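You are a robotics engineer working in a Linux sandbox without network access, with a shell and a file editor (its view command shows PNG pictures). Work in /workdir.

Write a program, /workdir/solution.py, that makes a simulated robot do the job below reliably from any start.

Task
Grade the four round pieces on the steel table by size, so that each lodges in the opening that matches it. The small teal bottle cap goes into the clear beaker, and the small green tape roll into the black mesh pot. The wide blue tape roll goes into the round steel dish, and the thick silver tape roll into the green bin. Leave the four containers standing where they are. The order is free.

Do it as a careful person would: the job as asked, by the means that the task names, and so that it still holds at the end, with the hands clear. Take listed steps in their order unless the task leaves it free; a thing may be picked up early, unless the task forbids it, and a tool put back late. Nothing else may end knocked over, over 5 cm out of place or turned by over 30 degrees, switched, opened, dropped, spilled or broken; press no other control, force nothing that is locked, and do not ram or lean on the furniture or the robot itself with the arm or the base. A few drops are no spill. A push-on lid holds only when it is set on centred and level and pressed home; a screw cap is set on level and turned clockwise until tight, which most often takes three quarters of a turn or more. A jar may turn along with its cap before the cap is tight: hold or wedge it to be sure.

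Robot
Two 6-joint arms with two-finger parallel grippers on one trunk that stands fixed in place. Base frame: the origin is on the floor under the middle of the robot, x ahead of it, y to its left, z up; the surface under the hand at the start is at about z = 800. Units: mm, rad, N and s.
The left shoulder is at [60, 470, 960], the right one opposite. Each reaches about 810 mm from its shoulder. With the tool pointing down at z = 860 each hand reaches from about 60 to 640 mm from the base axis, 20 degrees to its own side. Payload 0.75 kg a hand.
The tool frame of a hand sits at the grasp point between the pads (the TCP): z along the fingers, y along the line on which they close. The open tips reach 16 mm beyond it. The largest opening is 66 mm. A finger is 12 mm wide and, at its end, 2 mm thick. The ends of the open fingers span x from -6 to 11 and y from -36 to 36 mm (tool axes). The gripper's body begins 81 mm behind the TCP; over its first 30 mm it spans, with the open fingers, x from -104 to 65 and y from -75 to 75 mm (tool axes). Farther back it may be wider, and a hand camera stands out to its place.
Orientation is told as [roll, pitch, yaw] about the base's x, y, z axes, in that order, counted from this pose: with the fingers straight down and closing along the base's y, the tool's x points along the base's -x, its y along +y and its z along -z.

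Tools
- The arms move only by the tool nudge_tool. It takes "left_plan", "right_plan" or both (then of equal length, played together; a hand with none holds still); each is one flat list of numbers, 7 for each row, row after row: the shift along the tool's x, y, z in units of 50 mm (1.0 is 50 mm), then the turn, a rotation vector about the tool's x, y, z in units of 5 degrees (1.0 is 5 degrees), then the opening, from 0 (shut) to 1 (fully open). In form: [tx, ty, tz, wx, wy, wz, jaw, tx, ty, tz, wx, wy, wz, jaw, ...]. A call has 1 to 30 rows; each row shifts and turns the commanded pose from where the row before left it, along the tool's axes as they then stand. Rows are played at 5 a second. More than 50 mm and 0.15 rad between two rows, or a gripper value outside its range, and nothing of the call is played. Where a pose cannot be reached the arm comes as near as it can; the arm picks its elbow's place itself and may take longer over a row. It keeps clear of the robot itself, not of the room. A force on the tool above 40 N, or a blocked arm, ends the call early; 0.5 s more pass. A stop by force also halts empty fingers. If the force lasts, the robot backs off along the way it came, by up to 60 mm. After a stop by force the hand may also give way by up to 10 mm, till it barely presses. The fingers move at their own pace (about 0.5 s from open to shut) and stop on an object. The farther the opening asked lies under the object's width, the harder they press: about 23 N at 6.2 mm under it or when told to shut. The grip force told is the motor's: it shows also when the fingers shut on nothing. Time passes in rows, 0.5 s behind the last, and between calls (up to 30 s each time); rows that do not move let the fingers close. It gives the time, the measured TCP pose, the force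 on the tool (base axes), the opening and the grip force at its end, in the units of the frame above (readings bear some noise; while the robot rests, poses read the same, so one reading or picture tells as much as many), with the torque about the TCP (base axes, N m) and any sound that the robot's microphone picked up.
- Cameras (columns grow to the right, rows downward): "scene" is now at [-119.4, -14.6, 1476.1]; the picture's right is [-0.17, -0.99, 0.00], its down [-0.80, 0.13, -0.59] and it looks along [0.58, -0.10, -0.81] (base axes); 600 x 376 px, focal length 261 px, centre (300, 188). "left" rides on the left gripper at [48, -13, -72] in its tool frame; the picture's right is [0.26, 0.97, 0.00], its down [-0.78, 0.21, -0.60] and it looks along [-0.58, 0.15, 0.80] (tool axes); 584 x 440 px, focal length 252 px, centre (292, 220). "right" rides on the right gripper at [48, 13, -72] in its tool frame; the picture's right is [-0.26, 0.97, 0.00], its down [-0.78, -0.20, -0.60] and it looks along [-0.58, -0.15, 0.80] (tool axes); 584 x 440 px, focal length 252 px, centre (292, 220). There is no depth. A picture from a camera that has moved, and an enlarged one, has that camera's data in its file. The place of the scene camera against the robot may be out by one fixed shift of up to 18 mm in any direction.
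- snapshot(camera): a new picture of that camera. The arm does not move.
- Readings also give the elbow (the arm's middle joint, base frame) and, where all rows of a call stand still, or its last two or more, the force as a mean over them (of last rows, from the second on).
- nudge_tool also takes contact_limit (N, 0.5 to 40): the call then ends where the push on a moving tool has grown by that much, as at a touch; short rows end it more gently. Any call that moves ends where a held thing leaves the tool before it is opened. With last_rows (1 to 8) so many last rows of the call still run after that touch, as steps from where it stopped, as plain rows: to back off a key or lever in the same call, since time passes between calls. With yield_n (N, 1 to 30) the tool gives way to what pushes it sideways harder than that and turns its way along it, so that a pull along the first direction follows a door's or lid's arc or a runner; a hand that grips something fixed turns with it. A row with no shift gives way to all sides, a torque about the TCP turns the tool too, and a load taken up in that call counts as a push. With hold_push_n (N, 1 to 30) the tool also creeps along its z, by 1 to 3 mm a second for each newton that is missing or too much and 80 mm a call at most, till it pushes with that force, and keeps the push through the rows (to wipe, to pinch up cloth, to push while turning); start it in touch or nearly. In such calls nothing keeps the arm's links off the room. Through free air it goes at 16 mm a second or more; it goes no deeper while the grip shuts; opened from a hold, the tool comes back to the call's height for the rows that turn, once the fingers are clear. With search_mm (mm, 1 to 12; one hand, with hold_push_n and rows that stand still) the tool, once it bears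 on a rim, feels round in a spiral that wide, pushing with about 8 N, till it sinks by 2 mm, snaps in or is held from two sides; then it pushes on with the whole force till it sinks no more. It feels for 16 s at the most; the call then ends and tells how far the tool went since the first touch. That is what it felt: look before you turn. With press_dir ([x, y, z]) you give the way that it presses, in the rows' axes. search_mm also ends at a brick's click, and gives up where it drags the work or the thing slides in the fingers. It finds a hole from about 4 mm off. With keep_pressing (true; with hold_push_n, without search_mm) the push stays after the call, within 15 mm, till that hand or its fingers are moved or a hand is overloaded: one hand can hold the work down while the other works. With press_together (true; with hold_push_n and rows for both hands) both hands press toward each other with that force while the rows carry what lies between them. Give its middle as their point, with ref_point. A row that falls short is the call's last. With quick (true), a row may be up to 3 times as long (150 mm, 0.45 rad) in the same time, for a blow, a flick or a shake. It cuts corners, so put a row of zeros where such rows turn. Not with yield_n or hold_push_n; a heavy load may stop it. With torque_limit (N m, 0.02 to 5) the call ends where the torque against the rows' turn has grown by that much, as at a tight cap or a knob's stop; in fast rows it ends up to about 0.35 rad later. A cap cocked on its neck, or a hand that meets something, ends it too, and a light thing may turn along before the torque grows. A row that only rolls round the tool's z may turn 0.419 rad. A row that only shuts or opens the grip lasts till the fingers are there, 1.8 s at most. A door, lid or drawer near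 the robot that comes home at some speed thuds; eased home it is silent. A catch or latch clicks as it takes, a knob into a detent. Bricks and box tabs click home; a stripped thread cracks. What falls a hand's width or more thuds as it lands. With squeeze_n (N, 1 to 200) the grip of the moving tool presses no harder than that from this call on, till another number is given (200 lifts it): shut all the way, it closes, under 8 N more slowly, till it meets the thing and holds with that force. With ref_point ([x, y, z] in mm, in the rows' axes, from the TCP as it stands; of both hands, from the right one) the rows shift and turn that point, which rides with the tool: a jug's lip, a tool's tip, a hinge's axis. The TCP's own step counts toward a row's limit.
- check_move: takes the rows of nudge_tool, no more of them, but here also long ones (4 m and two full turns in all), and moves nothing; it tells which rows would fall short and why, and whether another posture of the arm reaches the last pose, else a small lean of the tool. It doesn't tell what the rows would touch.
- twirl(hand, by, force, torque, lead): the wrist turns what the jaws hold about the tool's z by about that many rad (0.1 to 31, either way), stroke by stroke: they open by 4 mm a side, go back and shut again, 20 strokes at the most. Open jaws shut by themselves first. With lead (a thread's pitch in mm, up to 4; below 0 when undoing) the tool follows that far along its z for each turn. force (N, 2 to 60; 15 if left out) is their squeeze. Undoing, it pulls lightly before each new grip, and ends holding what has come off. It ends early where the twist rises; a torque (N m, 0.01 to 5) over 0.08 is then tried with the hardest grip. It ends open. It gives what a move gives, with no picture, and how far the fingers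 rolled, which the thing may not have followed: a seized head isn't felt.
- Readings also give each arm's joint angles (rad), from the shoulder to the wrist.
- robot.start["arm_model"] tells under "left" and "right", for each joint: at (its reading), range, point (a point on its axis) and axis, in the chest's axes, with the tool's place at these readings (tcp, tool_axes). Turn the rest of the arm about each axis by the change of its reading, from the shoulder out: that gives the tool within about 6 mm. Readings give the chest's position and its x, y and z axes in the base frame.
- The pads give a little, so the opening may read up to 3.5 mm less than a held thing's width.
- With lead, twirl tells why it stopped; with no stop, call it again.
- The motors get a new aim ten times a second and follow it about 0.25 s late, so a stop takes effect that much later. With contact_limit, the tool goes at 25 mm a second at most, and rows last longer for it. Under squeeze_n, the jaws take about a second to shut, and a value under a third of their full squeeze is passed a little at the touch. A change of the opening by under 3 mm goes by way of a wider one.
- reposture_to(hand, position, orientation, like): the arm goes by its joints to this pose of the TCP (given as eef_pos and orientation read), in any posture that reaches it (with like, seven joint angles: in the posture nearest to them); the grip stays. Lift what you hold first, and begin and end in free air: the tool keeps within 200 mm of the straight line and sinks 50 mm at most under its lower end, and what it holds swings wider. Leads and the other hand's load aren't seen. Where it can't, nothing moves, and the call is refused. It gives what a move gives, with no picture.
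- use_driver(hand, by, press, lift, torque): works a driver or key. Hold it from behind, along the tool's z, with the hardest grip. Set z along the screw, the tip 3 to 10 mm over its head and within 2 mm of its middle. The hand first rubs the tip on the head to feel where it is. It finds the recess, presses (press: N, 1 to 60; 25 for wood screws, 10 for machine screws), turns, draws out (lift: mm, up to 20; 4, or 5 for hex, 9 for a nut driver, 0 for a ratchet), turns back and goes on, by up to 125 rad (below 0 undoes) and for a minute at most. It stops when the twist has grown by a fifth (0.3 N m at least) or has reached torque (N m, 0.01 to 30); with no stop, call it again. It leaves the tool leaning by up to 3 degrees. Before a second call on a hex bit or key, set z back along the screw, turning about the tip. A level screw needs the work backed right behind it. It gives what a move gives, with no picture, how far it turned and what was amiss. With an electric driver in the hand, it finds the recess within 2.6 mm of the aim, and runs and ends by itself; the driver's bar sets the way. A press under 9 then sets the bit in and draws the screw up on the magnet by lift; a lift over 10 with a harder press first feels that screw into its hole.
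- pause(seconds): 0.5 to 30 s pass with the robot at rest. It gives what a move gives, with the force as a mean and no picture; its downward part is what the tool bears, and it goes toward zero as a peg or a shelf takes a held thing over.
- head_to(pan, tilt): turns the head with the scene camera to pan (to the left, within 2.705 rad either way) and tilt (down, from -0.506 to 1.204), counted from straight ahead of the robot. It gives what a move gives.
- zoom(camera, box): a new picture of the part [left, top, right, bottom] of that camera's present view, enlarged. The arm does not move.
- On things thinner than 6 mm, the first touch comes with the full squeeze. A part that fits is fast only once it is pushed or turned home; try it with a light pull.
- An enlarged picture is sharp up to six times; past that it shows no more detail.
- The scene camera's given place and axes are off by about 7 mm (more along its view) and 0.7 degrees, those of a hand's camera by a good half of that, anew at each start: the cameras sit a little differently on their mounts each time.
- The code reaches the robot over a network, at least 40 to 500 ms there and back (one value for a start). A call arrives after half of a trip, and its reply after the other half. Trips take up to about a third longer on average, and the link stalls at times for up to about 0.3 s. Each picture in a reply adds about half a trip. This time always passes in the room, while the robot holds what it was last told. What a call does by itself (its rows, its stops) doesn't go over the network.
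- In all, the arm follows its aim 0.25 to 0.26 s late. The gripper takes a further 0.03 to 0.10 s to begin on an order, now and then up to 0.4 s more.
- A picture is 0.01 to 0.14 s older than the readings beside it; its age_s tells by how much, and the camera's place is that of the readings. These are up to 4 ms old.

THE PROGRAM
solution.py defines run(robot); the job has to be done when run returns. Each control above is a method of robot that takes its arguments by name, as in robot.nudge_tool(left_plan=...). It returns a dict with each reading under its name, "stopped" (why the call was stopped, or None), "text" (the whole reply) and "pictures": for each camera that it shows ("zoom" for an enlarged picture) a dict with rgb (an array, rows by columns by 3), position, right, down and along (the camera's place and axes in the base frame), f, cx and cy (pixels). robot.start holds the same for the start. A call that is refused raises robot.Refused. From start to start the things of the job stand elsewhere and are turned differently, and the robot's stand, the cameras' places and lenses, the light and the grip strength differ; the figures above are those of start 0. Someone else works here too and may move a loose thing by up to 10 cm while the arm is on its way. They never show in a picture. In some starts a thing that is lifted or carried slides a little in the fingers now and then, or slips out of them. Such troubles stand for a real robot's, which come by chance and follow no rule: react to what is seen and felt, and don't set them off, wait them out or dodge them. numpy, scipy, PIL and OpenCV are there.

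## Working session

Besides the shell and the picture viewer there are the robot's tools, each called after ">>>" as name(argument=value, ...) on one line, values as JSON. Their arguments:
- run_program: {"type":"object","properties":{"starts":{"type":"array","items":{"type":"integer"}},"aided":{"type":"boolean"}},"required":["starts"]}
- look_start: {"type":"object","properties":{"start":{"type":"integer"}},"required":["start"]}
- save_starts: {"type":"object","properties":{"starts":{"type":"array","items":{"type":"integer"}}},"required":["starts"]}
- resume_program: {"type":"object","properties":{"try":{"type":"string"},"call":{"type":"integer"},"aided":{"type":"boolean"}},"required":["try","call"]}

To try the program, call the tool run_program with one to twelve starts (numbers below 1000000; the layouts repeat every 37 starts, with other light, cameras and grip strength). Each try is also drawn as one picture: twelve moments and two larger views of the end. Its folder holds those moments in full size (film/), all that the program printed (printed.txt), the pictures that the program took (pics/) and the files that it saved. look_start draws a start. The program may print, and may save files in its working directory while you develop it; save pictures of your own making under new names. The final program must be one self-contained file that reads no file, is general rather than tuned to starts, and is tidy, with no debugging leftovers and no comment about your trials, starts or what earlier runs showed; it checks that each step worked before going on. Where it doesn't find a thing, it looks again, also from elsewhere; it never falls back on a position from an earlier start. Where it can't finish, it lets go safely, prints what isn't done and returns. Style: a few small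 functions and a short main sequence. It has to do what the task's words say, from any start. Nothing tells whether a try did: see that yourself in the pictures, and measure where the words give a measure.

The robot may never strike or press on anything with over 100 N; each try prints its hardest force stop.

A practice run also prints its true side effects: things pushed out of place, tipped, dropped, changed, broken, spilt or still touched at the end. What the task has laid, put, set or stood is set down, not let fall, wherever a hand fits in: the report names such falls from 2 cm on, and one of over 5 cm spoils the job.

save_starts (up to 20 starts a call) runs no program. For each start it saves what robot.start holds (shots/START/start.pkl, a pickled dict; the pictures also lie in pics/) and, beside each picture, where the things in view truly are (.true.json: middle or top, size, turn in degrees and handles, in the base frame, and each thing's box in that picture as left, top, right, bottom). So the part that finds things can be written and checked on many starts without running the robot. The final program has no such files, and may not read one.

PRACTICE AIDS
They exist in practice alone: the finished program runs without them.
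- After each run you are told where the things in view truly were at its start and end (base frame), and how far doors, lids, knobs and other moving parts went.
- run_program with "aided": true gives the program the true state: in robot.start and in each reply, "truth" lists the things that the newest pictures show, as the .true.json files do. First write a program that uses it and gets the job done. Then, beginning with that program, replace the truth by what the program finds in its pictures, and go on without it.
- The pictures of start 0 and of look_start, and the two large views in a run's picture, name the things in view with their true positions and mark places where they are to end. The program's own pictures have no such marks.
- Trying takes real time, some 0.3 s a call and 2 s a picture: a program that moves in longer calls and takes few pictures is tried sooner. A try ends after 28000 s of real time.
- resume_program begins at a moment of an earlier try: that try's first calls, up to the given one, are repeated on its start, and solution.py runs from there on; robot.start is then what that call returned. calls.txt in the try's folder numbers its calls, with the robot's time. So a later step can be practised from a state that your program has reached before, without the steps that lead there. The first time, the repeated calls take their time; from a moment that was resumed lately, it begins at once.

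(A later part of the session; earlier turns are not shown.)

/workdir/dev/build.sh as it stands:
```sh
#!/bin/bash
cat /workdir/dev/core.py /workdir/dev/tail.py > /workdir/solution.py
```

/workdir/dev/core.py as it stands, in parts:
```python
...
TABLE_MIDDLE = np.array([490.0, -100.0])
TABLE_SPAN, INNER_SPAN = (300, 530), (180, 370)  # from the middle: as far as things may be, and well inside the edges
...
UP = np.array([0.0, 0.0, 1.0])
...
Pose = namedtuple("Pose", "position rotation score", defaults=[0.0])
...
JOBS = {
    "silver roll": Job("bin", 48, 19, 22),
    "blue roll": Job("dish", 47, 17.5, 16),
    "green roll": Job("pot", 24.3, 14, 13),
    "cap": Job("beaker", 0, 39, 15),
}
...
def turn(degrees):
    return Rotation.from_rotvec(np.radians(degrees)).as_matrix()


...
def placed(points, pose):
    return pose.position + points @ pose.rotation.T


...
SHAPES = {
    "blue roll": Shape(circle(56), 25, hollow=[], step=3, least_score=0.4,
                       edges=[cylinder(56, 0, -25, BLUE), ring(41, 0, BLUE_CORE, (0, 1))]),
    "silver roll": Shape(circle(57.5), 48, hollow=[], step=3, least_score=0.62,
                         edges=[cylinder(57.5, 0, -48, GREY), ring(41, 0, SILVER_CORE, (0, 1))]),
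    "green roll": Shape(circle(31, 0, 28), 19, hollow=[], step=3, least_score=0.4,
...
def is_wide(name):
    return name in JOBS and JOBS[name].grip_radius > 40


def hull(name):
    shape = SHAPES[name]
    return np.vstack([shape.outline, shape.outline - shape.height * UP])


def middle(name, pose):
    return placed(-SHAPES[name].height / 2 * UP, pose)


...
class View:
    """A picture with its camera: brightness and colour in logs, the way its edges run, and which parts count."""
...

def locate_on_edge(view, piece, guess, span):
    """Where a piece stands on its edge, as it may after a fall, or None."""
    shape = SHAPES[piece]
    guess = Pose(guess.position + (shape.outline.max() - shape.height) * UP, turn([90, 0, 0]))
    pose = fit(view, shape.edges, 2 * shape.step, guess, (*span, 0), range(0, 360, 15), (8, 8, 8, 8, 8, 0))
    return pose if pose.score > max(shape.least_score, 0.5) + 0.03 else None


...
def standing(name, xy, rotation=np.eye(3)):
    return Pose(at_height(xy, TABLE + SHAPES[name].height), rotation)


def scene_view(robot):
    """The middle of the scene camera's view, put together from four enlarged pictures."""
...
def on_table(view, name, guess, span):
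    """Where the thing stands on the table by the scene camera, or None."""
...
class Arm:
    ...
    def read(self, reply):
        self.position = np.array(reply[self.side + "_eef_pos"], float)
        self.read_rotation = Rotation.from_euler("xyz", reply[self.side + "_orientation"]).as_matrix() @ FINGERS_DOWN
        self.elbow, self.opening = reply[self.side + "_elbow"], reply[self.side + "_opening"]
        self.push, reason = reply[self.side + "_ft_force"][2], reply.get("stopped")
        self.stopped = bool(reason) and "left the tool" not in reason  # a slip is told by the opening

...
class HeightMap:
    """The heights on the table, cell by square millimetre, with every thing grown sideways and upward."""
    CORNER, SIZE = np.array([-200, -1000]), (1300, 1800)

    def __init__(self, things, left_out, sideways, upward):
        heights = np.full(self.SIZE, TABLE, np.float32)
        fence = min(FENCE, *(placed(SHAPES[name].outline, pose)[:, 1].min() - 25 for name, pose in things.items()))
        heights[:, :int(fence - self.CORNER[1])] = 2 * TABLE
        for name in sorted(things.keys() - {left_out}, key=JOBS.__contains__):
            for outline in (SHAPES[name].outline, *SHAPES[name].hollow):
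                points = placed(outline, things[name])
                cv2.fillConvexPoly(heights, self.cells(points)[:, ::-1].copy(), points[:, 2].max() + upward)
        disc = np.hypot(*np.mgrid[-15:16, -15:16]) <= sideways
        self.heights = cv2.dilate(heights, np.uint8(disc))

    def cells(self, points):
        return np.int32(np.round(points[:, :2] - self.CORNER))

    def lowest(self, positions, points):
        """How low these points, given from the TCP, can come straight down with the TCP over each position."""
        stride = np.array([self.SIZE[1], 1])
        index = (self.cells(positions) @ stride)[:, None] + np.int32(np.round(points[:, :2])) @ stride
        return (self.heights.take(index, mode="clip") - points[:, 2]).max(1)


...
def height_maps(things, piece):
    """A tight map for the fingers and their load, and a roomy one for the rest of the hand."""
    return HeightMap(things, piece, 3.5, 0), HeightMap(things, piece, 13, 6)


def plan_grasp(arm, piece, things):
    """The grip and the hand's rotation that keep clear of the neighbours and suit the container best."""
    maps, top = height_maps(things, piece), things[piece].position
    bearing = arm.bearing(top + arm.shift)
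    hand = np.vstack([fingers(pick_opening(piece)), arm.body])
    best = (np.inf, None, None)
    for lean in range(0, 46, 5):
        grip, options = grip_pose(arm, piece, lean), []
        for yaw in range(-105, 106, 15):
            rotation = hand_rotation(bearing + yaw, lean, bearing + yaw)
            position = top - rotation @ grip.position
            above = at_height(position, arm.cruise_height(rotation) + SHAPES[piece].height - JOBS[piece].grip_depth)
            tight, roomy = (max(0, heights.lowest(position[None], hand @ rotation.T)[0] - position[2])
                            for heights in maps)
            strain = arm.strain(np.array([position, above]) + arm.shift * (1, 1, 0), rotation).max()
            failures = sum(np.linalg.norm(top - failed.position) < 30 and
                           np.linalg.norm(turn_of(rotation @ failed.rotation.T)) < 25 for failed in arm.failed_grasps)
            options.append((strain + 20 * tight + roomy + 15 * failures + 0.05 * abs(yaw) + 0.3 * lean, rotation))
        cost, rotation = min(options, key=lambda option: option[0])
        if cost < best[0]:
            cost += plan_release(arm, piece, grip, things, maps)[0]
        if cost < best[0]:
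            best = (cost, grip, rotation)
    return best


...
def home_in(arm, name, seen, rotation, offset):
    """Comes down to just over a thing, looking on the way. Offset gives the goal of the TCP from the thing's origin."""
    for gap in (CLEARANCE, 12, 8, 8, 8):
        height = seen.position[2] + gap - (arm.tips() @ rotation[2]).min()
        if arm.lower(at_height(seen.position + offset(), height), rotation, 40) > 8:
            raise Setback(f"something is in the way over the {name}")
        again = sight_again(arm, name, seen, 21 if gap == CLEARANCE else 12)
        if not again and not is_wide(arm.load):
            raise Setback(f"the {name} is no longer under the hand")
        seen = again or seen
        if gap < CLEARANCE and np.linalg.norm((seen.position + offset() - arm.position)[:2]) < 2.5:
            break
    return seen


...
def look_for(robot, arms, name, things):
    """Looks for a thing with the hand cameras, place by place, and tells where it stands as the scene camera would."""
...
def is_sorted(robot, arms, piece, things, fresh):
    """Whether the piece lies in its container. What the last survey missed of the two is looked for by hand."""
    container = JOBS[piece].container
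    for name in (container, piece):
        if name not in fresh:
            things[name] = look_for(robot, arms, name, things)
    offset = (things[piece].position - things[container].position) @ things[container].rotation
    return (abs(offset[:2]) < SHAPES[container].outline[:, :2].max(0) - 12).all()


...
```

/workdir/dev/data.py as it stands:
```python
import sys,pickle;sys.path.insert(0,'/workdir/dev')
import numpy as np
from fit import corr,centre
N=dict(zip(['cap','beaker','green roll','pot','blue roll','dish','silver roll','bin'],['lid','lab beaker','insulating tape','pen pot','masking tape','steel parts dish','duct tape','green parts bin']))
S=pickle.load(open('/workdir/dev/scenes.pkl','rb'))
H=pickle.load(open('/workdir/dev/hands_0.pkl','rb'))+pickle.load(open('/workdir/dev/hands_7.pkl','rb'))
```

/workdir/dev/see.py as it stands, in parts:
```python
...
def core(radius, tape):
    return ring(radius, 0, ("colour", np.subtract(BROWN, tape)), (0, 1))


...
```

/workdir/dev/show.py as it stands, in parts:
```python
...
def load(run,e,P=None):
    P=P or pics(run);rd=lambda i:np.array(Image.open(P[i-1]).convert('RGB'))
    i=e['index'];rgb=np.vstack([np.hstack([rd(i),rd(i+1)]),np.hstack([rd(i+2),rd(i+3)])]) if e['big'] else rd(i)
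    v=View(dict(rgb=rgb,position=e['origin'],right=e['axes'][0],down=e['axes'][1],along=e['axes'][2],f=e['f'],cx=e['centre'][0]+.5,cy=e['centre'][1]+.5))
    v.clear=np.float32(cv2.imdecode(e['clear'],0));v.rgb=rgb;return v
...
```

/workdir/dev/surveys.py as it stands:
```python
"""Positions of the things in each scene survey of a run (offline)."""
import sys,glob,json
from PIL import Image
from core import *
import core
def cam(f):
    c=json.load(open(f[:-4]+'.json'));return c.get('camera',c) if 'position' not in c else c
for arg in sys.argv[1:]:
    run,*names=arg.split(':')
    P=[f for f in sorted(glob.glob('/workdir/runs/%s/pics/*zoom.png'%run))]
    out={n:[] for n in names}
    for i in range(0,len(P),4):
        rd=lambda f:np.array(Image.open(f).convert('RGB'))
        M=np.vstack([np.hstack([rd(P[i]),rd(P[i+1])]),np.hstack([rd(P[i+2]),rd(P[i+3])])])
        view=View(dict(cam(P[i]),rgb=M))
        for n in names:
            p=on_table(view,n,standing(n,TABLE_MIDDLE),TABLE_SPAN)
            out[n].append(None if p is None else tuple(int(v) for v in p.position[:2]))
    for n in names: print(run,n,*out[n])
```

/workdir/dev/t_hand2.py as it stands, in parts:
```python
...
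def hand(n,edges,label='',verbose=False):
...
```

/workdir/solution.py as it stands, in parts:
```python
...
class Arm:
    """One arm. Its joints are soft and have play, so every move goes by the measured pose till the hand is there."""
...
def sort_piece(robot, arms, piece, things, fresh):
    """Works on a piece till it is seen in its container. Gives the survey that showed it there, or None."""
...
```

```bash
cd /workdir; sed -n 1,400p runs/036_start1008/calls.txt | awk '{printf "%s:%s ", $1,substr($4,1,1)}'; echo; echo; sed -n 1,400p runs/036_start1006/calls.txt | awk '{printf "%s:%s ", $1,substr($4,1,1)}'; echo; ls runs/036_start1008/pics | grep png | sed 's/.png//' | tr '\n' ' '; echo; cd dev; python3 surveys.py "036_start1006:blue roll" "036_start1008:pot:green roll"
```

```text
1:h 2:n 3:n 4:z 5:z 6:z 7:z 8:n 9:s 10:n 11:s 12:n 13:n 14:n 15:n 16:s 17:n 18:s 19:n 20:n 21:n 22:n 23:n 24:n 25:n 26:s 27:n 28:s 29:z 30:z 31:z 32:z 33:n 34:n 35:n 36:n 37:n 38:n 39:n 40:n 41:n 42:n 43:n 44:n 45:n 46:n 47:n 48:n 49:z 50:z 51:z 52:z 53:n 54:s 55:n 56:n 57:n 58:n 59:s 60:n 61:s 62:n 63:n 64:n 65:n 66:s 67:n 68:s 69:n 70:n 71:n 72:n 73:n 74:n 75:n 76:s 77:n 78:s 79:z 80:z 81:z 82:z 83:n 84:n 85:n 86:n 87:n 88:n 89:n 90:n 91:z 92:z 93:z 94:z 95:n 96:s 97:n 98:s 99:n 100:n 101:n 102:n 103:s 104:n 105:s 106:n 107:n 108:n 109:n 110:n 111:n 112:n 113:n 114:n 115:n 116:n 117:n 118:n 119:n 120:n 121:n 122:n 123:n 124:n 125:n 126:n 127:n 128:n 129:n 130:n 131:n 132:n 133:n 134:n 135:z 136:z 137:z 138:z 139:n 140:n 141:s 142:n 143:s 144:n 145:n 146:n 147:n 148:n 149:s 150:n 151:s 152:n 153:n 154:n 155:n 156:n 157:n 158:n 159:s 160:n 161:n 162:s 163:n 164:n 165:n 166:n 167:n 168:n 169:s 170:n 171:n 172:n 173:n 174:n 175:n 176:z 177:z 178:z 179:z 180:n 181:s 182:n 183:s 184:n 185:n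 186:n 187:n 188:s 189:n 190:s 191:n 192:n 193:n 194:n 195:n 196:n 197:n 198:s 199:n 200:s 201:n 202:s 203:n 204:n 205:s 206:n 207:n 208:n 209:n 210:n 211:z 212:z 213:z 214:z 

1:h 2:n 3:n 4:z 5:z 6:z 7:z 8:n 9:s 10:n 11:s 12:n 13:n 14:n 15:n 16:s 17:n 18:s 19:n 20:n 21:n 22:n 23:n 24:n 25:n 26:z 27:z 28:z 29:z 30:n 31:s 32:n 33:n 34:s 35:n 36:n 37:n 38:n 39:s 40:n 41:s 42:n 43:n 44:n 45:n 46:n 47:n 48:n 49:s 50:n 51:s 52:z 53:z 54:z 55:z 56:n 57:n 58:n 59:n 60:n 61:n 62:n 63:n 64:n 65:n 66:n 67:n 68:n 69:n 70:n 71:z 72:z 73:z 74:z 75:n 76:s 77:n 78:n 79:n 80:s 81:n 82:s 83:n 84:n 85:n 86:n 87:n 88:s 89:n 90:s 91:n 92:n 93:n 94:n 95:n 96:n 97:n 98:n 99:n 100:n 101:z 102:z 103:z 104:z 105:n 106:s 107:n 108:s 109:n 110:n 111:n 112:n 113:n 114:n 115:s 116:n 117:s 118:n 119:n 120:n 121:n 122:n 123:n 124:n 125:n 126:s 127:n 128:s 129:n 130:n 131:s 132:n 133:s 134:n 135:s 136:z 137:z 138:z 139:z 140:n 141:n 142:n 143:n 144:n 145:n 146:n 147:n 148:n 149:z 150:z 151:z 152:z 153:n 154:n 155:s 156:n 157:s 158:n 159:n 160:n 161:n 162:n 163:s 164:n 165:s 166:n 167:s 168:n 169:n 170:n 171:n 172:n 173:n 174:s 175:n 176:s 177:n 178:n 179:s 180:n 181:n 182:s 183:n 184:n 185:s 186:n 187:n 188:n 189:n 190:n 191:s 192:n 193:n 194:n 195:n 196:n 197:n 198:z 199:z 200:z 201:z 202:n 203:s 204:n 205:s 206:n 207:n 208:n 209:n 210:s 211:n 212:s 213:n 214:n 215:n 216:n 217:n 218:n 219:n 220:s 221:n 222:n 223:s 224:n 225:n 226:n 227:s 228:n 229:n 230:n 231:n 232:n 233:n 234:z 235:z 236:z 237:z 
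000_left 000_right 000_scene 005_zoom 006_zoom 007_zoom 008_zoom 011_right 013_right 019_right 022_right 032_right 034_right 035_zoom 036_zoom 037_zoom 038_zoom 060_zoom 061_zoom 062_zoom 063_zoom 066_right 072_left 074_left 080_left 083_left 093_left 095_left 096_zoom 097_zoom 098_zoom 099_zoom 110_zoom 111_zoom 112_zoom 113_zoom 116_left 118_left 124_left 126_left 161_zoom 162_zoom 163_zoom 164_zoom 168_left 170_left 177_left 179_left 188_left 191_left 199_left 206_zoom 207_zoom 208_zoom 209_zoom 212_left 214_left 219_left 221_left 230_left 232_left 234_left 238_left 244_zoom 245_zoom 246_zoom 247_zoom 
036_start1006 blue roll (392, 221) (392, 221) (392, 221) (392, 221) (396, 222) None (652, 165) (652, 165) (652, 165)
036_start1008 pot (463, 82) (463, 82) (463, 82) (463, 82) (463, 82) (463, 82) (463, 83) (463, 83)
036_start1008 green roll (349, -8) (349, -8) (349, -8) (349, -8) (349, -8) (348, -4) None None
```

```bash
cd /workdir; sed -n 104,135p runs/036_start1008/calls.txt | awk '{printf "%s:%s ", $1,$2}'; dev/build.sh; cat >> solution.py <<'E'

def _only(robot): sort_piece(robot,[Arm(robot,s) for s in ("left","right")],"green roll",{},None)
_run0=_only
E
```

```text
104:157.7 105:157.8 106:159.5 107:161.0 108:162.0 109:163.5 110:166.8 111:170.0 112:171.1 113:172.1 114:173.4 115:176.6 116:177.8 117:179.3 118:180.7 119:182.2 120:183.6 121:185.2 122:186.6 123:188.1 124:189.5 125:190.9 126:192.4 127:193.8 128:195.3 129:196.7 130:197.9 131:200.2 132:202.1 133:205.7 134:206.7 135:206.9 
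```

>>> resume_program(try="036_start1008", call=90, aided=true)

```text
start 1008: the program ran to its end; ended at 198 s after 48 calls; force stops 0; side effects: none; picture: runs/037_start1008/film.png
truly, at the start (base frame, mm): lid middle [350.0, 161.0, 812.0], turned -90.0 degrees; lab beaker middle [470.0, 173.0, 847.0], turned -90.0 degrees; insulating tape middle [357.0, -19.0, 809.0], turned -46.0 degrees; pen pot middle [477.0, 75.0, 849.0], turned 2.0 degrees; masking tape middle [335.0, 301.0, 812.0], turned 98.0 degrees; steel parts dish middle [499.0, 312.0, 821.0], turned -85.0 degrees; duct tape middle [324.0, -185.0, 824.0], turned 24.0 degrees; green parts bin middle [516.0, -168.0, 862.0], turned 10.0 degrees
truly, at the end (base frame, mm): lid middle [350.0, 161.0, 812.0], turned -90.0 degrees; lab beaker middle [470.0, 173.0, 847.0], turned -90.0 degrees; insulating tape middle [477.0, 72.0, 813.0], turned 34.0 degrees; pen pot middle [477.0, 74.0, 849.0], turned 3.0 degrees; masking tape middle [496.0, 313.0, 826.0], turned 114.0 degrees; steel parts dish middle [499.0, 312.0, 821.0], turned -85.0 degrees; duct tape middle [515.0, -201.0, 828.0], turned -32.0 degrees; green parts bin middle [516.0, -168.0, 862.0], turned 10.0 degrees
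clock 197 real 153 calls 48
```

```bash
cd /workdir; cat > solution.py <<'E'
def run(robot):
    s = robot.start
    print({k: s[k] for k in s if k.startswith("left_") and "joint" not in k}, s["stopped"])
    r = robot.snapshot(camera="left")
    print([(t["name"], t["centre"]) for t in r["truth"]])
E
```

```text
(no output)
```

>>> resume_program(try="036_start1008", call=114, aided=true)

```text
start 1008: the program ran to its end; ended at 174 s after 1 calls; force stops 0; side effects: tape red is still touched; picture: runs/038_start1008/film.png
truly, at the start (base frame, mm): lid middle [350.0, 161.0, 812.0], turned -90.0 degrees; lab beaker middle [470.0, 173.0, 847.0], turned -90.0 degrees; insulating tape middle [357.0, -19.0, 809.0], turned -46.0 degrees; pen pot middle [477.0, 75.0, 849.0], turned 2.0 degrees; masking tape middle [335.0, 301.0, 812.0], turned 98.0 degrees; steel parts dish middle [499.0, 312.0, 821.0], turned -85.0 degrees; duct tape middle [324.0, -185.0, 824.0], turned 24.0 degrees; green parts bin middle [516.0, -168.0, 862.0], turned 10.0 degrees
truly, at the end (base frame, mm): lid middle [350.0, 161.0, 812.0], turned -90.0 degrees; lab beaker middle [470.0, 173.0, 847.0], turned -90.0 degrees; insulating tape middle [475.0, 78.0, 989.0], turned 24.0 degrees; pen pot middle [477.0, 75.0, 849.0], turned 2.0 degrees; masking tape middle [496.0, 313.0, 826.0], turned 114.0 degrees; steel parts dish middle [499.0, 312.0, 821.0], turned -85.0 degrees; duct tape middle [515.0, -201.0, 828.0], turned -32.0 degrees; green parts bin middle [516.0, -168.0, 862.0], turned 10.0 degrees
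{'left_eef_pos': [479.6, 61.4, 1009.0], 'left_orientation': [-0.527, -0.119, 0.298], 'left_ft_force': [1.2, -1.2, -7.3], 'left_wrist_torque': [-0.28, -0.18, 0.04], 'left_opening': 13.4, 'left_finger_force': 32.8, 'left_elbow': [204.1, 346.9, 1200.1]} None
[('lid', [350.0, 161.0, 812.0]), ('lab beaker', [470.0, 173.0, 847.0]), ('insulating tape', [475.0, 78.0, 989.0]), ('pen pot', [477.0, 75.0, 849.0]), ('masking tape', [496.0, 313.0, 826.0]), ('steel parts dish', [499.0, 312.0, 821.0]), ('duct tape', [515.0, -201.0, 828.0]), ('green parts bin', [516.0, -168.0, 862.0])]
```

>>> resume_program(try="036_start1006", call=143, aided=true)

```text
start 1006: the program ran to its end; ended at 207 s after 1 calls; force stops 0; side effects: masking tape is still touched; picture: runs/039_start1006/film.png
truly, at the start (base frame, mm): lid middle [350.0, 22.0, 812.0], turned -90.0 degrees; lab beaker middle [460.0, 78.0, 847.0], turned 82.0 degrees; insulating tape middle [319.0, -95.0, 809.0], turned 68.0 degrees; pen pot middle [552.0, -65.0, 849.0], turned 174.0 degrees; masking tape middle [389.0, 241.0, 812.0], turned -161.0 degrees; steel parts dish middle [633.0, 187.0, 821.0], turned 84.0 degrees; duct tape middle [330.0, -386.0, 824.0], turned -103.0 degrees; green parts bin middle [629.0, -350.0, 862.0], turned 63.0 degrees
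truly, at the end (base frame, mm): lid middle [350.0, 22.0, 812.0], turned -90.0 degrees; lab beaker middle [460.0, 78.0, 847.0], turned 82.0 degrees; insulating tape middle [319.0, -95.0, 809.0], turned 68.0 degrees; pen pot middle [552.0, -65.0, 849.0], turned 174.0 degrees; masking tape middle [634.0, 185.0, 829.0], turned 145.0 degrees; steel parts dish middle [633.0, 187.0, 821.0], turned 84.0 degrees; duct tape middle [634.0, -353.0, 828.0], turned -118.0 degrees; green parts bin middle [629.0, -350.0, 862.0], turned 63.0 degrees
{'left_eef_pos': [605.1, 159.7, 849.5], 'left_orientation': [-0.105, -0.665, -0.693], 'left_ft_force': [2.6, -0.2, 4.0], 'left_wrist_torque': [0.04, 0.15, -0.03], 'left_opening': 17.0, 'left_finger_force': 32.8, 'left_elbow': [282.1, 366.9, 1142.9]} None
[('lid', [350.0, 22.0, 812.0]), ('lab beaker', [460.0, 78.0, 847.0]), ('insulating tape', [319.0, -95.0, 809.0]), ('pen pot', [552.0, -65.0, 849.0]), ('masking tape', [634.0, 185.0, 829.0]), ('steel parts dish', [633.0, 187.0, 821.0]), ('duct tape', [634.0, -353.0, 828.0]), ('green parts bin', [629.0, -350.0, 862.0])]
```

```bash
cd /workdir; cat solution.py; sed -n 140,149p runs/036_start1006/calls.txt | awk '{printf "%s:%s ", $1,$2}'
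```

```text
def run(robot):
    s = robot.start
    print({k: s[k] for k in s if k.startswith("left_") and "joint" not in k}, s["stopped"])
    r = robot.snapshot(camera="left")
    print([(t["name"], t["centre"]) for t in r["truth"]])
140:202.8 141:204.2 142:205.5 143:206.6 144:207.9 145:209.5 146:213.2 147:214.1 148:215.1 149:215.1 
```

>>> resume_program(try="036_start1008", call=113, aided=true)

```text
start 1008: the program ran to its end; ended at 172 s after 1 calls; force stops 0; side effects: tape red is still touched; picture: runs/040_start1008/film.png
truly, at the start (base frame, mm): lid middle [350.0, 161.0, 812.0], turned -90.0 degrees; lab beaker middle [470.0, 173.0, 847.0], turned -90.0 degrees; insulating tape middle [357.0, -19.0, 809.0], turned -46.0 degrees; pen pot middle [477.0, 75.0, 849.0], turned 2.0 degrees; masking tape middle [335.0, 301.0, 812.0], turned 98.0 degrees; steel parts dish middle [499.0, 312.0, 821.0], turned -85.0 degrees; duct tape middle [324.0, -185.0, 824.0], turned 24.0 degrees; green parts bin middle [516.0, -168.0, 862.0], turned 10.0 degrees
truly, at the end (base frame, mm): lid middle [350.0, 161.0, 812.0], turned -90.0 degrees; lab beaker middle [470.0, 173.0, 847.0], turned -90.0 degrees; insulating tape middle [475.0, 78.0, 969.0], turned 24.0 degrees; pen pot middle [477.0, 75.0, 849.0], turned 2.0 degrees; masking tape middle [496.0, 313.0, 826.0], turned 114.0 degrees; steel parts dish middle [499.0, 312.0, 821.0], turned -85.0 degrees; duct tape middle [515.0, -201.0, 828.0], turned -32.0 degrees; green parts bin middle [516.0, -168.0, 862.0], turned 10.0 degrees
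{'left_eef_pos': [479.8, 60.9, 989.6], 'left_orientation': [-0.536, -0.122, 0.298], 'left_ft_force': [-2.7, 2.5, 2.6], 'left_wrist_torque': [0.0, 0.17, -0.06], 'left_opening': 13.4, 'left_finger_force': 32.8, 'left_elbow': [204.1, 345.9, 1200.1]} None
[('lid', [350.0, 161.0, 812.0]), ('lab beaker', [470.0, 173.0, 847.0]), ('insulating tape', [475.0, 78.0, 969.0]), ('pen pot', [477.0, 75.0, 849.0]), ('masking tape', [496.0, 313.0, 826.0]), ('steel parts dish', [499.0, 312.0, 821.0]), ('duct tape', [515.0, -201.0, 828.0]), ('green parts bin', [516.0, -168.0, 862.0])]
```

>>> resume_program(try="036_start1006", call=145, aided=true)

```text
start 1006: the program ran to its end; ended at 210 s after 1 calls; force stops 0; side effects: none; picture: runs/041_start1006/film.png
truly, at the start (base frame, mm): lid middle [350.0, 22.0, 812.0], turned -90.0 degrees; lab beaker middle [460.0, 78.0, 847.0], turned 82.0 degrees; insulating tape middle [319.0, -95.0, 809.0], turned 68.0 degrees; pen pot middle [552.0, -65.0, 849.0], turned 174.0 degrees; masking tape middle [389.0, 241.0, 812.0], turned -161.0 degrees; steel parts dish middle [633.0, 187.0, 821.0], turned 84.0 degrees; duct tape middle [330.0, -386.0, 824.0], turned -103.0 degrees; green parts bin middle [629.0, -350.0, 862.0], turned 63.0 degrees
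truly, at the end (base frame, mm): lid middle [350.0, 22.0, 812.0], turned -90.0 degrees; lab beaker middle [460.0, 78.0, 847.0], turned 82.0 degrees; insulating tape middle [319.0, -95.0, 809.0], turned 68.0 degrees; pen pot middle [552.0, -65.0, 849.0], turned 174.0 degrees; masking tape middle [634.0, 185.0, 826.0], turned 145.0 degrees; steel parts dish middle [632.0, 187.0, 821.0], turned 84.0 degrees; duct tape middle [634.0, -353.0, 828.0], turned -118.0 degrees; green parts bin middle [629.0, -350.0, 862.0], turned 63.0 degrees
{'left_eef_pos': [605.9, 159.7, 985.3], 'left_orientation': [-0.11, -0.672, -0.684], 'left_ft_force': [-1.4, 1.8, -9.3], 'left_wrist_torque': [-0.15, -0.16, 0.1], 'left_opening': 27.9, 'left_finger_force': 0.1, 'left_elbow': [254.1, 379.9, 1178.9]} None
[('lid', [350.0, 22.0, 812.0]), ('lab beaker', [460.0, 78.0, 847.0]), ('insulating tape', [319.0, -95.0, 809.0]), ('pen pot', [552.0, -65.0, 849.0]), ('masking tape', [634.0, 185.0, 826.0]), ('steel parts dish', [632.0, 187.0, 821.0]), ('duct tape', [634.0, -353.0, 828.0]), ('green parts bin', [629.0, -350.0, 862.0])]
```

```bash
cd /workdir/dev; python3 - <<'E'
s=open('core.py').read()
def rep(a,b):
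    global s
    assert s.count(a)==1,(a,s.count(a))
    s=s.replace(a,b)
rep('''def locate_on_edge(view, piece, guess, span):
    """Where a piece stands on its edge, as it may after a fall, or None."""
    shape = SHAPES[piece]
    guess = Pose(guess.position + (shape.outline.max() - shape.height) * UP, turn([90, 0, 0]))
''','''def locate_on_edge(view, piece, guess, span, tilt=90):
    """Where a piece stands on its edge, upright or leaning, as it may after a fall, or None."""
    shape, rotation = SHAPES[piece], turn([tilt, 0, 0])
    guess = Pose(guess.position - ((hull(piece) @ rotation[2]).min() + shape.height) * UP, rotation)
''')
rep('''    """The heights on the table, cell by square millimetre, with every thing grown sideways and upward."""''',
    '''    """The heights on the table, cell by square millimetre, with every thing grown sideways and its top upward."""''')
rep('''            for outline in (SHAPES[name].outline, *SHAPES[name].hollow):
                points = placed(outline, things[name])
                cv2.fillConvexPoly(heights, self.cells(points)[:, ::-1].copy(), points[:, 2].max() + upward)
''','''            for outline in (SHAPES[name].outline + upward * UP, *SHAPES[name].hollow):
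                points = placed(outline, things[name])
                cv2.fillConvexPoly(heights, self.cells(points)[:, ::-1].copy(), points[:, 2].max())
''')
rep('HeightMap(things, piece, 3.5, 0)','HeightMap(things, piece, 3.5, 5)')
rep('''rotation, 40) > 8:''','''rotation, 40) > max(8, 0.7 * gap):''')
rep('''    """Whether the piece lies in its container. What the last survey missed of the two is looked for by hand."""
    container = JOBS[piece].container
    for name in (container, piece):
        if name not in fresh:
            things[name] = look_for(robot, arms, name, things)
''','''    """Whether the piece lies in its container. What the last survey missed of the two is looked for again."""
    container = JOBS[piece].container
    if container not in fresh:
        things[container] = look_for(robot, arms, container, things)
    if piece not in fresh:
        inside = standing(piece, things[container].position)
        leans = not is_wide(piece) and locate_on_edge(scene_view(robot), piece, inside, (18, 18), tilt=45)
        things[piece] = inside if leans else look_for(robot, arms, piece, things)
''')
open('core.py','w').write(s)
E
cp core.py ../solution.py; awk 'length>120' core.py
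cat > t_lean.py <<'E'
import sys,glob,json
from PIL import Image
from core import *
import core
def cam(f):
    c=json.load(open(f[:-4]+'.json'));return c.get('camera',c) if 'position' not in c else c
rd=lambda f:np.array(Image.open(f).convert('RGB'))
last=[0]
f0=core.fit
def f(*a,**k):
    r=f0(*a,**k);last[0]=r.score;return r
core.fit=f
def view_of(P,i):
    M=np.vstack([np.hstack([rd(P[i]),rd(P[i+1])]),np.hstack([rd(P[i+2]),rd(P[i+3])])])
    return lambda: View(dict(cam(P[i]),rgb=M))
for run in sorted(glob.glob('/workdir/runs/02[56]_*')+glob.glob('/workdir/runs/03[56]_*')):
    P=sorted(glob.glob(run+'/pics/*zoom.png'));line=run.split('/')[-1]
    for i,label in ((0,'empty'),(len(P)-4,'end')):
        mk=view_of(P,i);line+=' | '+label
        for piece in ('green roll','cap'):
            c=JOBS[piece].container;v=mk()
            pose=on_table(v,c,standing(c,TABLE_MIDDLE),TABLE_SPAN)
            if not pose: line+=' --';continue
            locate_on_edge(mk(),piece,standing(piece,pose.position),(18,18),tilt=45);line+=' %.2f'%last[0]
    print(line,flush=True)
E
timeout 560 python3 t_lean.py
```

```text
025_start20 | empty 0.03 0.17 | end 0.56 0.60
025_start21 | empty 0.02 0.15 | end 0.45 0.71
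025_start22 | empty 0.02 0.18 | end 0.54 0.77
025_start23 | empty 0.05 0.14 | end 0.48 0.77
025_start24 | empty 0.05 0.18 | end 0.41 0.70
025_start25 | empty 0.02 0.15 | end 0.44 0.77
025_start26 | empty 0.03 0.15 | end 0.48 0.78
025_start27 | empty 0.05 0.27 | end 0.47 0.57
025_start28 | empty 0.04 0.16 | end 0.50 0.70
025_start29 | empty 0.02 0.20 | end 0.47 0.64
026_start30 | empty 0.04 0.14 | end 0.46 0.64
026_start31 | empty 0.05 0.13 | end 0.43 0.67
026_start32 | empty 0.06 0.12 | end 0.43 0.78
026_start33 | empty 0.03 0.15 | end 0.48 0.68
026_start34 | empty 0.05 0.16 | end 0.45 0.70
026_start35 | empty 0.03 0.18 | end 0.41 0.79
026_start36 | empty 0.03 0.15 | end 0.48 0.68
035_start1024 | empty 0.01 0.17 | end 0.43 0.73
035_start1025 | empty 0.02 0.28 | end 0.46 0.65
035_start1026 | empty 0.05 0.15 | end 0.42 0.60
035_start1027 | empty 0.03 0.18 | end 0.48 0.60
035_start1028 | empty 0.05 0.14 | end 0.54 0.64
035_start1029 | empty 0.05 0.15 | end 0.48 0.70
035_start1030 | empty 0.02 0.19 | end 0.45 0.65
035_start1031 | empty 0.02 0.15 | end 0.48 0.73
035_start1032 | empty 0.04 0.17 | end 0.45 0.66
035_start1033 | empty 0.02 0.16 | end 0.45 0.70
035_start1034 | empty 0.03 0.15 | end 0.46 0.76
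035_start1035 | empty 0.04 0.14 | end 0.23 0.65
036_start1000 | empty 0.02 0.18 | end 0.53 0.73
036_start1001 | empty 0.03 0.27 | end 0.43 0.77
036_start1002 | empty 0.03 0.16 | end 0.50 0.59
036_start1003 | empty 0.02 0.12 | end 0.44 0.64
036_start1004 | empty 0.02 0.13 | end 0.40 0.73
036_start1005 | empty 0.03 0.18 | end 0.48 0.74
036_start1006 | empty 0.02 0.15 | end 0.47 0.73
036_start1007 | empty 0.03 0.14 | end 0.48 0.69
036_start1008 | empty 0.02 0.14 | end 0.42 0.62
036_start1009 | empty 0.01 0.26 | end 0.44 0.58
036_start1010 | empty 0.06 0.18 | end 0.44 0.54
036_start999 | empty 0.02 0.17 | end 0.58 0.73
```

```bash
cd /workdir/dev; python3 - <<'E'
s=open('core.py').read()
def rep(a,b):
    global s
    assert s.count(a)==1,(a,s.count(a))
    s=s.replace(a,b)
rep('''        leans = not is_wide(piece) and locate_on_edge(scene_view(robot), piece, inside, (18, 18), tilt=45)
        things[piece] = inside if leans else look_for(robot, arms, piece, things)
''','''        leaning = not is_wide(piece) and locate_on_edge(scene_view(robot), piece, inside, (18, 18), tilt=45)
        things[piece] = standing(piece, middle(piece, leaning)) if leaning else look_for(robot, arms, piece, things)
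''')
rep('''            options.append((strain + 20 * tight + roomy + 15 * failures + 0.05 * abs(yaw) + 0.3 * lean, rotation))
''','''            cost = strain + 20 * tight + roomy + 15 * failures + 0.05 * abs(yaw) + 0.3 * lean
            options.append((cost if tight < 40 else np.inf, rotation))
''')
open('core.py','w').write(s)
s=open('t_lean.py').read()
s=s.replace("((0,'empty'),(len(P)-4,'end'))","((len(P)-4,'end'),)").replace("locate_on_edge(mk(),piece,standing(piece,pose.position),(18,18),tilt=45);line+=' %.2f'%last[0]",
"r=locate_on_edge(mk(),piece,standing(piece,pose.position),(18,18),tilt=45);line+=' %.2f %s'%(last[0],r and (middle(piece,r)-pose.position)[:2].round())").replace("glob.glob('/workdir/runs/02[56]_*')+","")
open('t_lean.py','w').write(s)
E
cp core.py ../solution.py; awk 'length>120' core.py; python3 t_lean.py; python3 t_plan.py > /tmp/plan_after2.txt; cut -c1-175 /tmp/plan_after2.txt
```

```text
035_start1024 | end 0.43 None 0.73 [-6. -3.]
035_start1025 | end 0.46 None 0.65 [-8. 10.]
035_start1026 | end 0.42 None 0.60 [0. 7.]
035_start1027 | end 0.48 None 0.60 [-1. -1.]
035_start1028 | end 0.54 [-10.   3.] 0.64 [-3.  2.]
035_start1029 | end 0.48 None 0.70 [-3.  7.]
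035_start1030 | end 0.45 None 0.65 [2. 5.]
035_start1031 | end 0.48 None 0.73 [-2. -6.]
035_start1032 | end 0.45 None 0.66 [-1.  7.]
035_start1033 | end 0.45 None 0.70 [-1. -6.]
035_start1034 | end 0.46 None 0.76 [ 2. -8.]
035_start1035 | end 0.23 None 0.65 [5. 5.]
036_start1000 | end 0.53 None 0.73 [ 5. -6.]
036_start1001 | end 0.43 None 0.77 [-2. -8.]
036_start1002 | end 0.50 None 0.59 [-2.  5.]
036_start1003 | end 0.44 None 0.64 [-2. -3.]
036_start1004 | end 0.40 None 0.73 [ 4. -5.]
036_start1005 | end 0.48 None 0.74 [-0.  1.]
036_start1006 | end 0.47 None 0.73 [-2. -8.]
036_start1007 | end 0.48 None 0.69 [ 3. -8.]
036_start1008 | end 0.42 None 0.62 [ 2. -0.]
036_start1009 | end 0.44 None 0.58 [ 9. -5.]
036_start1010 | end 0.44 None 0.54 None
036_start999 | end 0.58 [-3.  3.] 0.73 [2. 6.]
0 | r 391 595 L15 y0 c4>L35 y-24 t27 f23 | l 503 606 L20 y0 c6>L25 y-15 t5 f5 | r 453 613 L0 y0 c0>L35 y-90 t35 f59 | r 516 599 L5 y0 c1>L25 y0 t19 f77 1.9s
1 | r 327 560 L0 y0 c0>L25 y-12 t25 f22 | l 485 624 L25 y0 c7>L30 y-15 t5 f6 | r 429 582 L0 y0 c0>L30 y-58 t29 f55 | l 571 696 L20 y0 c6>L50 y0 t30 f83 1.4s
2 | r 340 567 L0 y0 c0>L30 y3 t30 f25 | l 335 530 L0 y0 c0>L0 y-45 t0 f0 | r 442 611 L0 y0 c0>L35 y-90 t35 f59 | l 519 647 L5 y0 c1>L40 y0 t35 f82 1.7s
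3 | r 280 525 L0 y0 c0>L0 y60 t0 f6 | l 457 584 L20 y0 c6>L20 y-15 t1 f2 | r 403 553 L0 y0 c0>L30 y-44 t30 f55 | r 493 556 L0 y-15 c0>L15 y0 t15 f76 2.0s
4 | r 261 478 L0 y0 c0>L0 y60 t0 f6 | l 310 614 L20 y0 c5>L25 y-15 t5 f5 | r 472 607 L0 y0 c0>L30 y-90 t29 f54 | l 508 533 L0 y0 c0>L15 y0 t15 f76 1.9s
5 | r 356 509 L10 y0 c3>L10 y-44 t0 f0 | l 355 570 L15 y0 c4>L15 y-30 t2 f2 | l 601 705 L25 y0 c7>L55 y18 t34 f79 | l 472 650 L0 y0 c0>L40 y0 t39 f80 1.6s
6 | r 311 513 L0 y0 c0>L0 y90 t0 f6 | l 497 598 L20 y0 c6>L25 y-15 t5 f5 | r 421 501 L0 y0 c0>L30 y-44 t29 f55 | r 480 675 L5 y0 c1>L45 y0 t40 f83 1.6s
7 | r 282 581 L5 y0 c1>L15 y30 t10 f9 | l 400 639 L25 y0 c7>L35 y-15 t10 f9 | r 455 637 L0 y0 c0>L40 y-90 t39 f61 | l 533 558 L10 y0 c3>L15 y15 t5 f76 1.9s
8 | r 348 453 L5 y0 c1>L5 y-14 t3 f2 | l 381 632 L25 y15 c8>L30 y-15 t5 f6 | r 442 636 L0 y0 c0>L40 y-90 t39 f63 | l 526 585 L5 y0 c2>L25 y0 t19 f77 1.9s
9 | r 388 547 L15 y0 c4>L15 y-44 t1 f1 | l 322 466 L0 y0 c0>L0 y30 t0 f0 | l 572 574 L20 y0 c6>L25 y58 t28 f51 | l 423 507 L0 y0 c0>L5 y29 t4 f75 1.9s
10 | r 313 576 L0 y15 c0>L5 y74 t4 f16 | l 489 600 L25 y0 c7>L25 y-15 t2 f3 | r 455 588 L0 y0 c0>L30 y-90 t29 f54 | l 553 701 L15 y0 c4>L55 y0 t40 f83 1.4s
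11 | r 325 481 L0 y0 c0>L0 y-60 t0 f0 | l 324 572 L15 y0 c4>L15 y-15 t1 f1 | r 561 638 L15 y0 c4>L40 y-90 t42 f61 | l 474 490 L0 y0 c0>L5 y0 t4 f74 1.9s
12 | r 249 466 L0 y0 c0>L0 y-90 t0 f0 | l 372 453 L0 y15 c0>L0 y0 t0 f0 | r 433 514 L10 y0 c3>L25 y-44 t25 f51 | r 516 612 L5 y-30 c3>L30 y0 t24 f78 1.7s
13 | r 261 487 L0 y0 c0>L5 y-59 t4 f4 | l 375 627 L25 y15 c8>L30 y-15 t5 f5 | r 406 503 L0 y-30 c1>L30 y-90 t30 f54 | r 530 629 L10 y-15 c3>L35 y0 t24 f81 1.6s
14 | r 284 490 L0 y0 c1>L0 y-15 t0 f0 | l 448 577 L15 y0 c4>L15 y-30 t2 f2 | r 450 499 L0 y0 c0>L30 y-90 t29 f56 | r 516 680 L5 y0 c1>L45 y0 t40 f83 1.5s
15 | r 299 471 L0 y0 c0>L0 y60 t0 f6 | l 322 602 L20 y15 c7>L25 y-15 t5 f5 | r 415 614 L0 y0 c0>L35 y-90 t35 f59 | l 483 519 L0 y45 c2>L5 y0 t4 f75 2.0s
16 | r 357 535 L15 y0 c4>L15 y-29 t2 f2 | l 448 735 L45 y45 c15>L60 y-9 t21 f19 | r 525 718 L20 y0 c6>L60 y-16 t43 f82 | l 568 589 L20 y0 c6>L25 y0 t4 f77 1.7s
17 | r 242 483 L0 y0 c0>L0 y0 t0 f6 | l 441 471 L0 y0 c0>L0 y0 t0 f0 | r 407 586 L0 y0 c0>L30 y-90 t29 f54 | r 477 567 L0 y0 c0>L25 y-15 t24 f76 2.0s
18 | r 421 557 L5 y0 c1>L20 y-13 t17 f17 | l 392 504 L0 y0 c0>L0 y0 t0 f0 | l 527 555 L0 y-60 c3>L25 y44 t24 f53 | l 459 608 L10 y0 c3>L30 y13 t20 f78 1.9s
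19 | r 274 493 L5 y0 c1>L5 y0 t0 f0 | l 476 605 L20 y0 c5>L25 y-15 t5 f5 | r 564 573 L15 y0 c4>L30 y-90 t33 f56 | r 508 687 L10 y0 c3>L50 y0 t40 f82 1.6s
```

```bash
cd /workdir; cp dev/core.py dev/core_v8.py; cmp dev/core.py solution.py && echo ready
```

```text
ready
```

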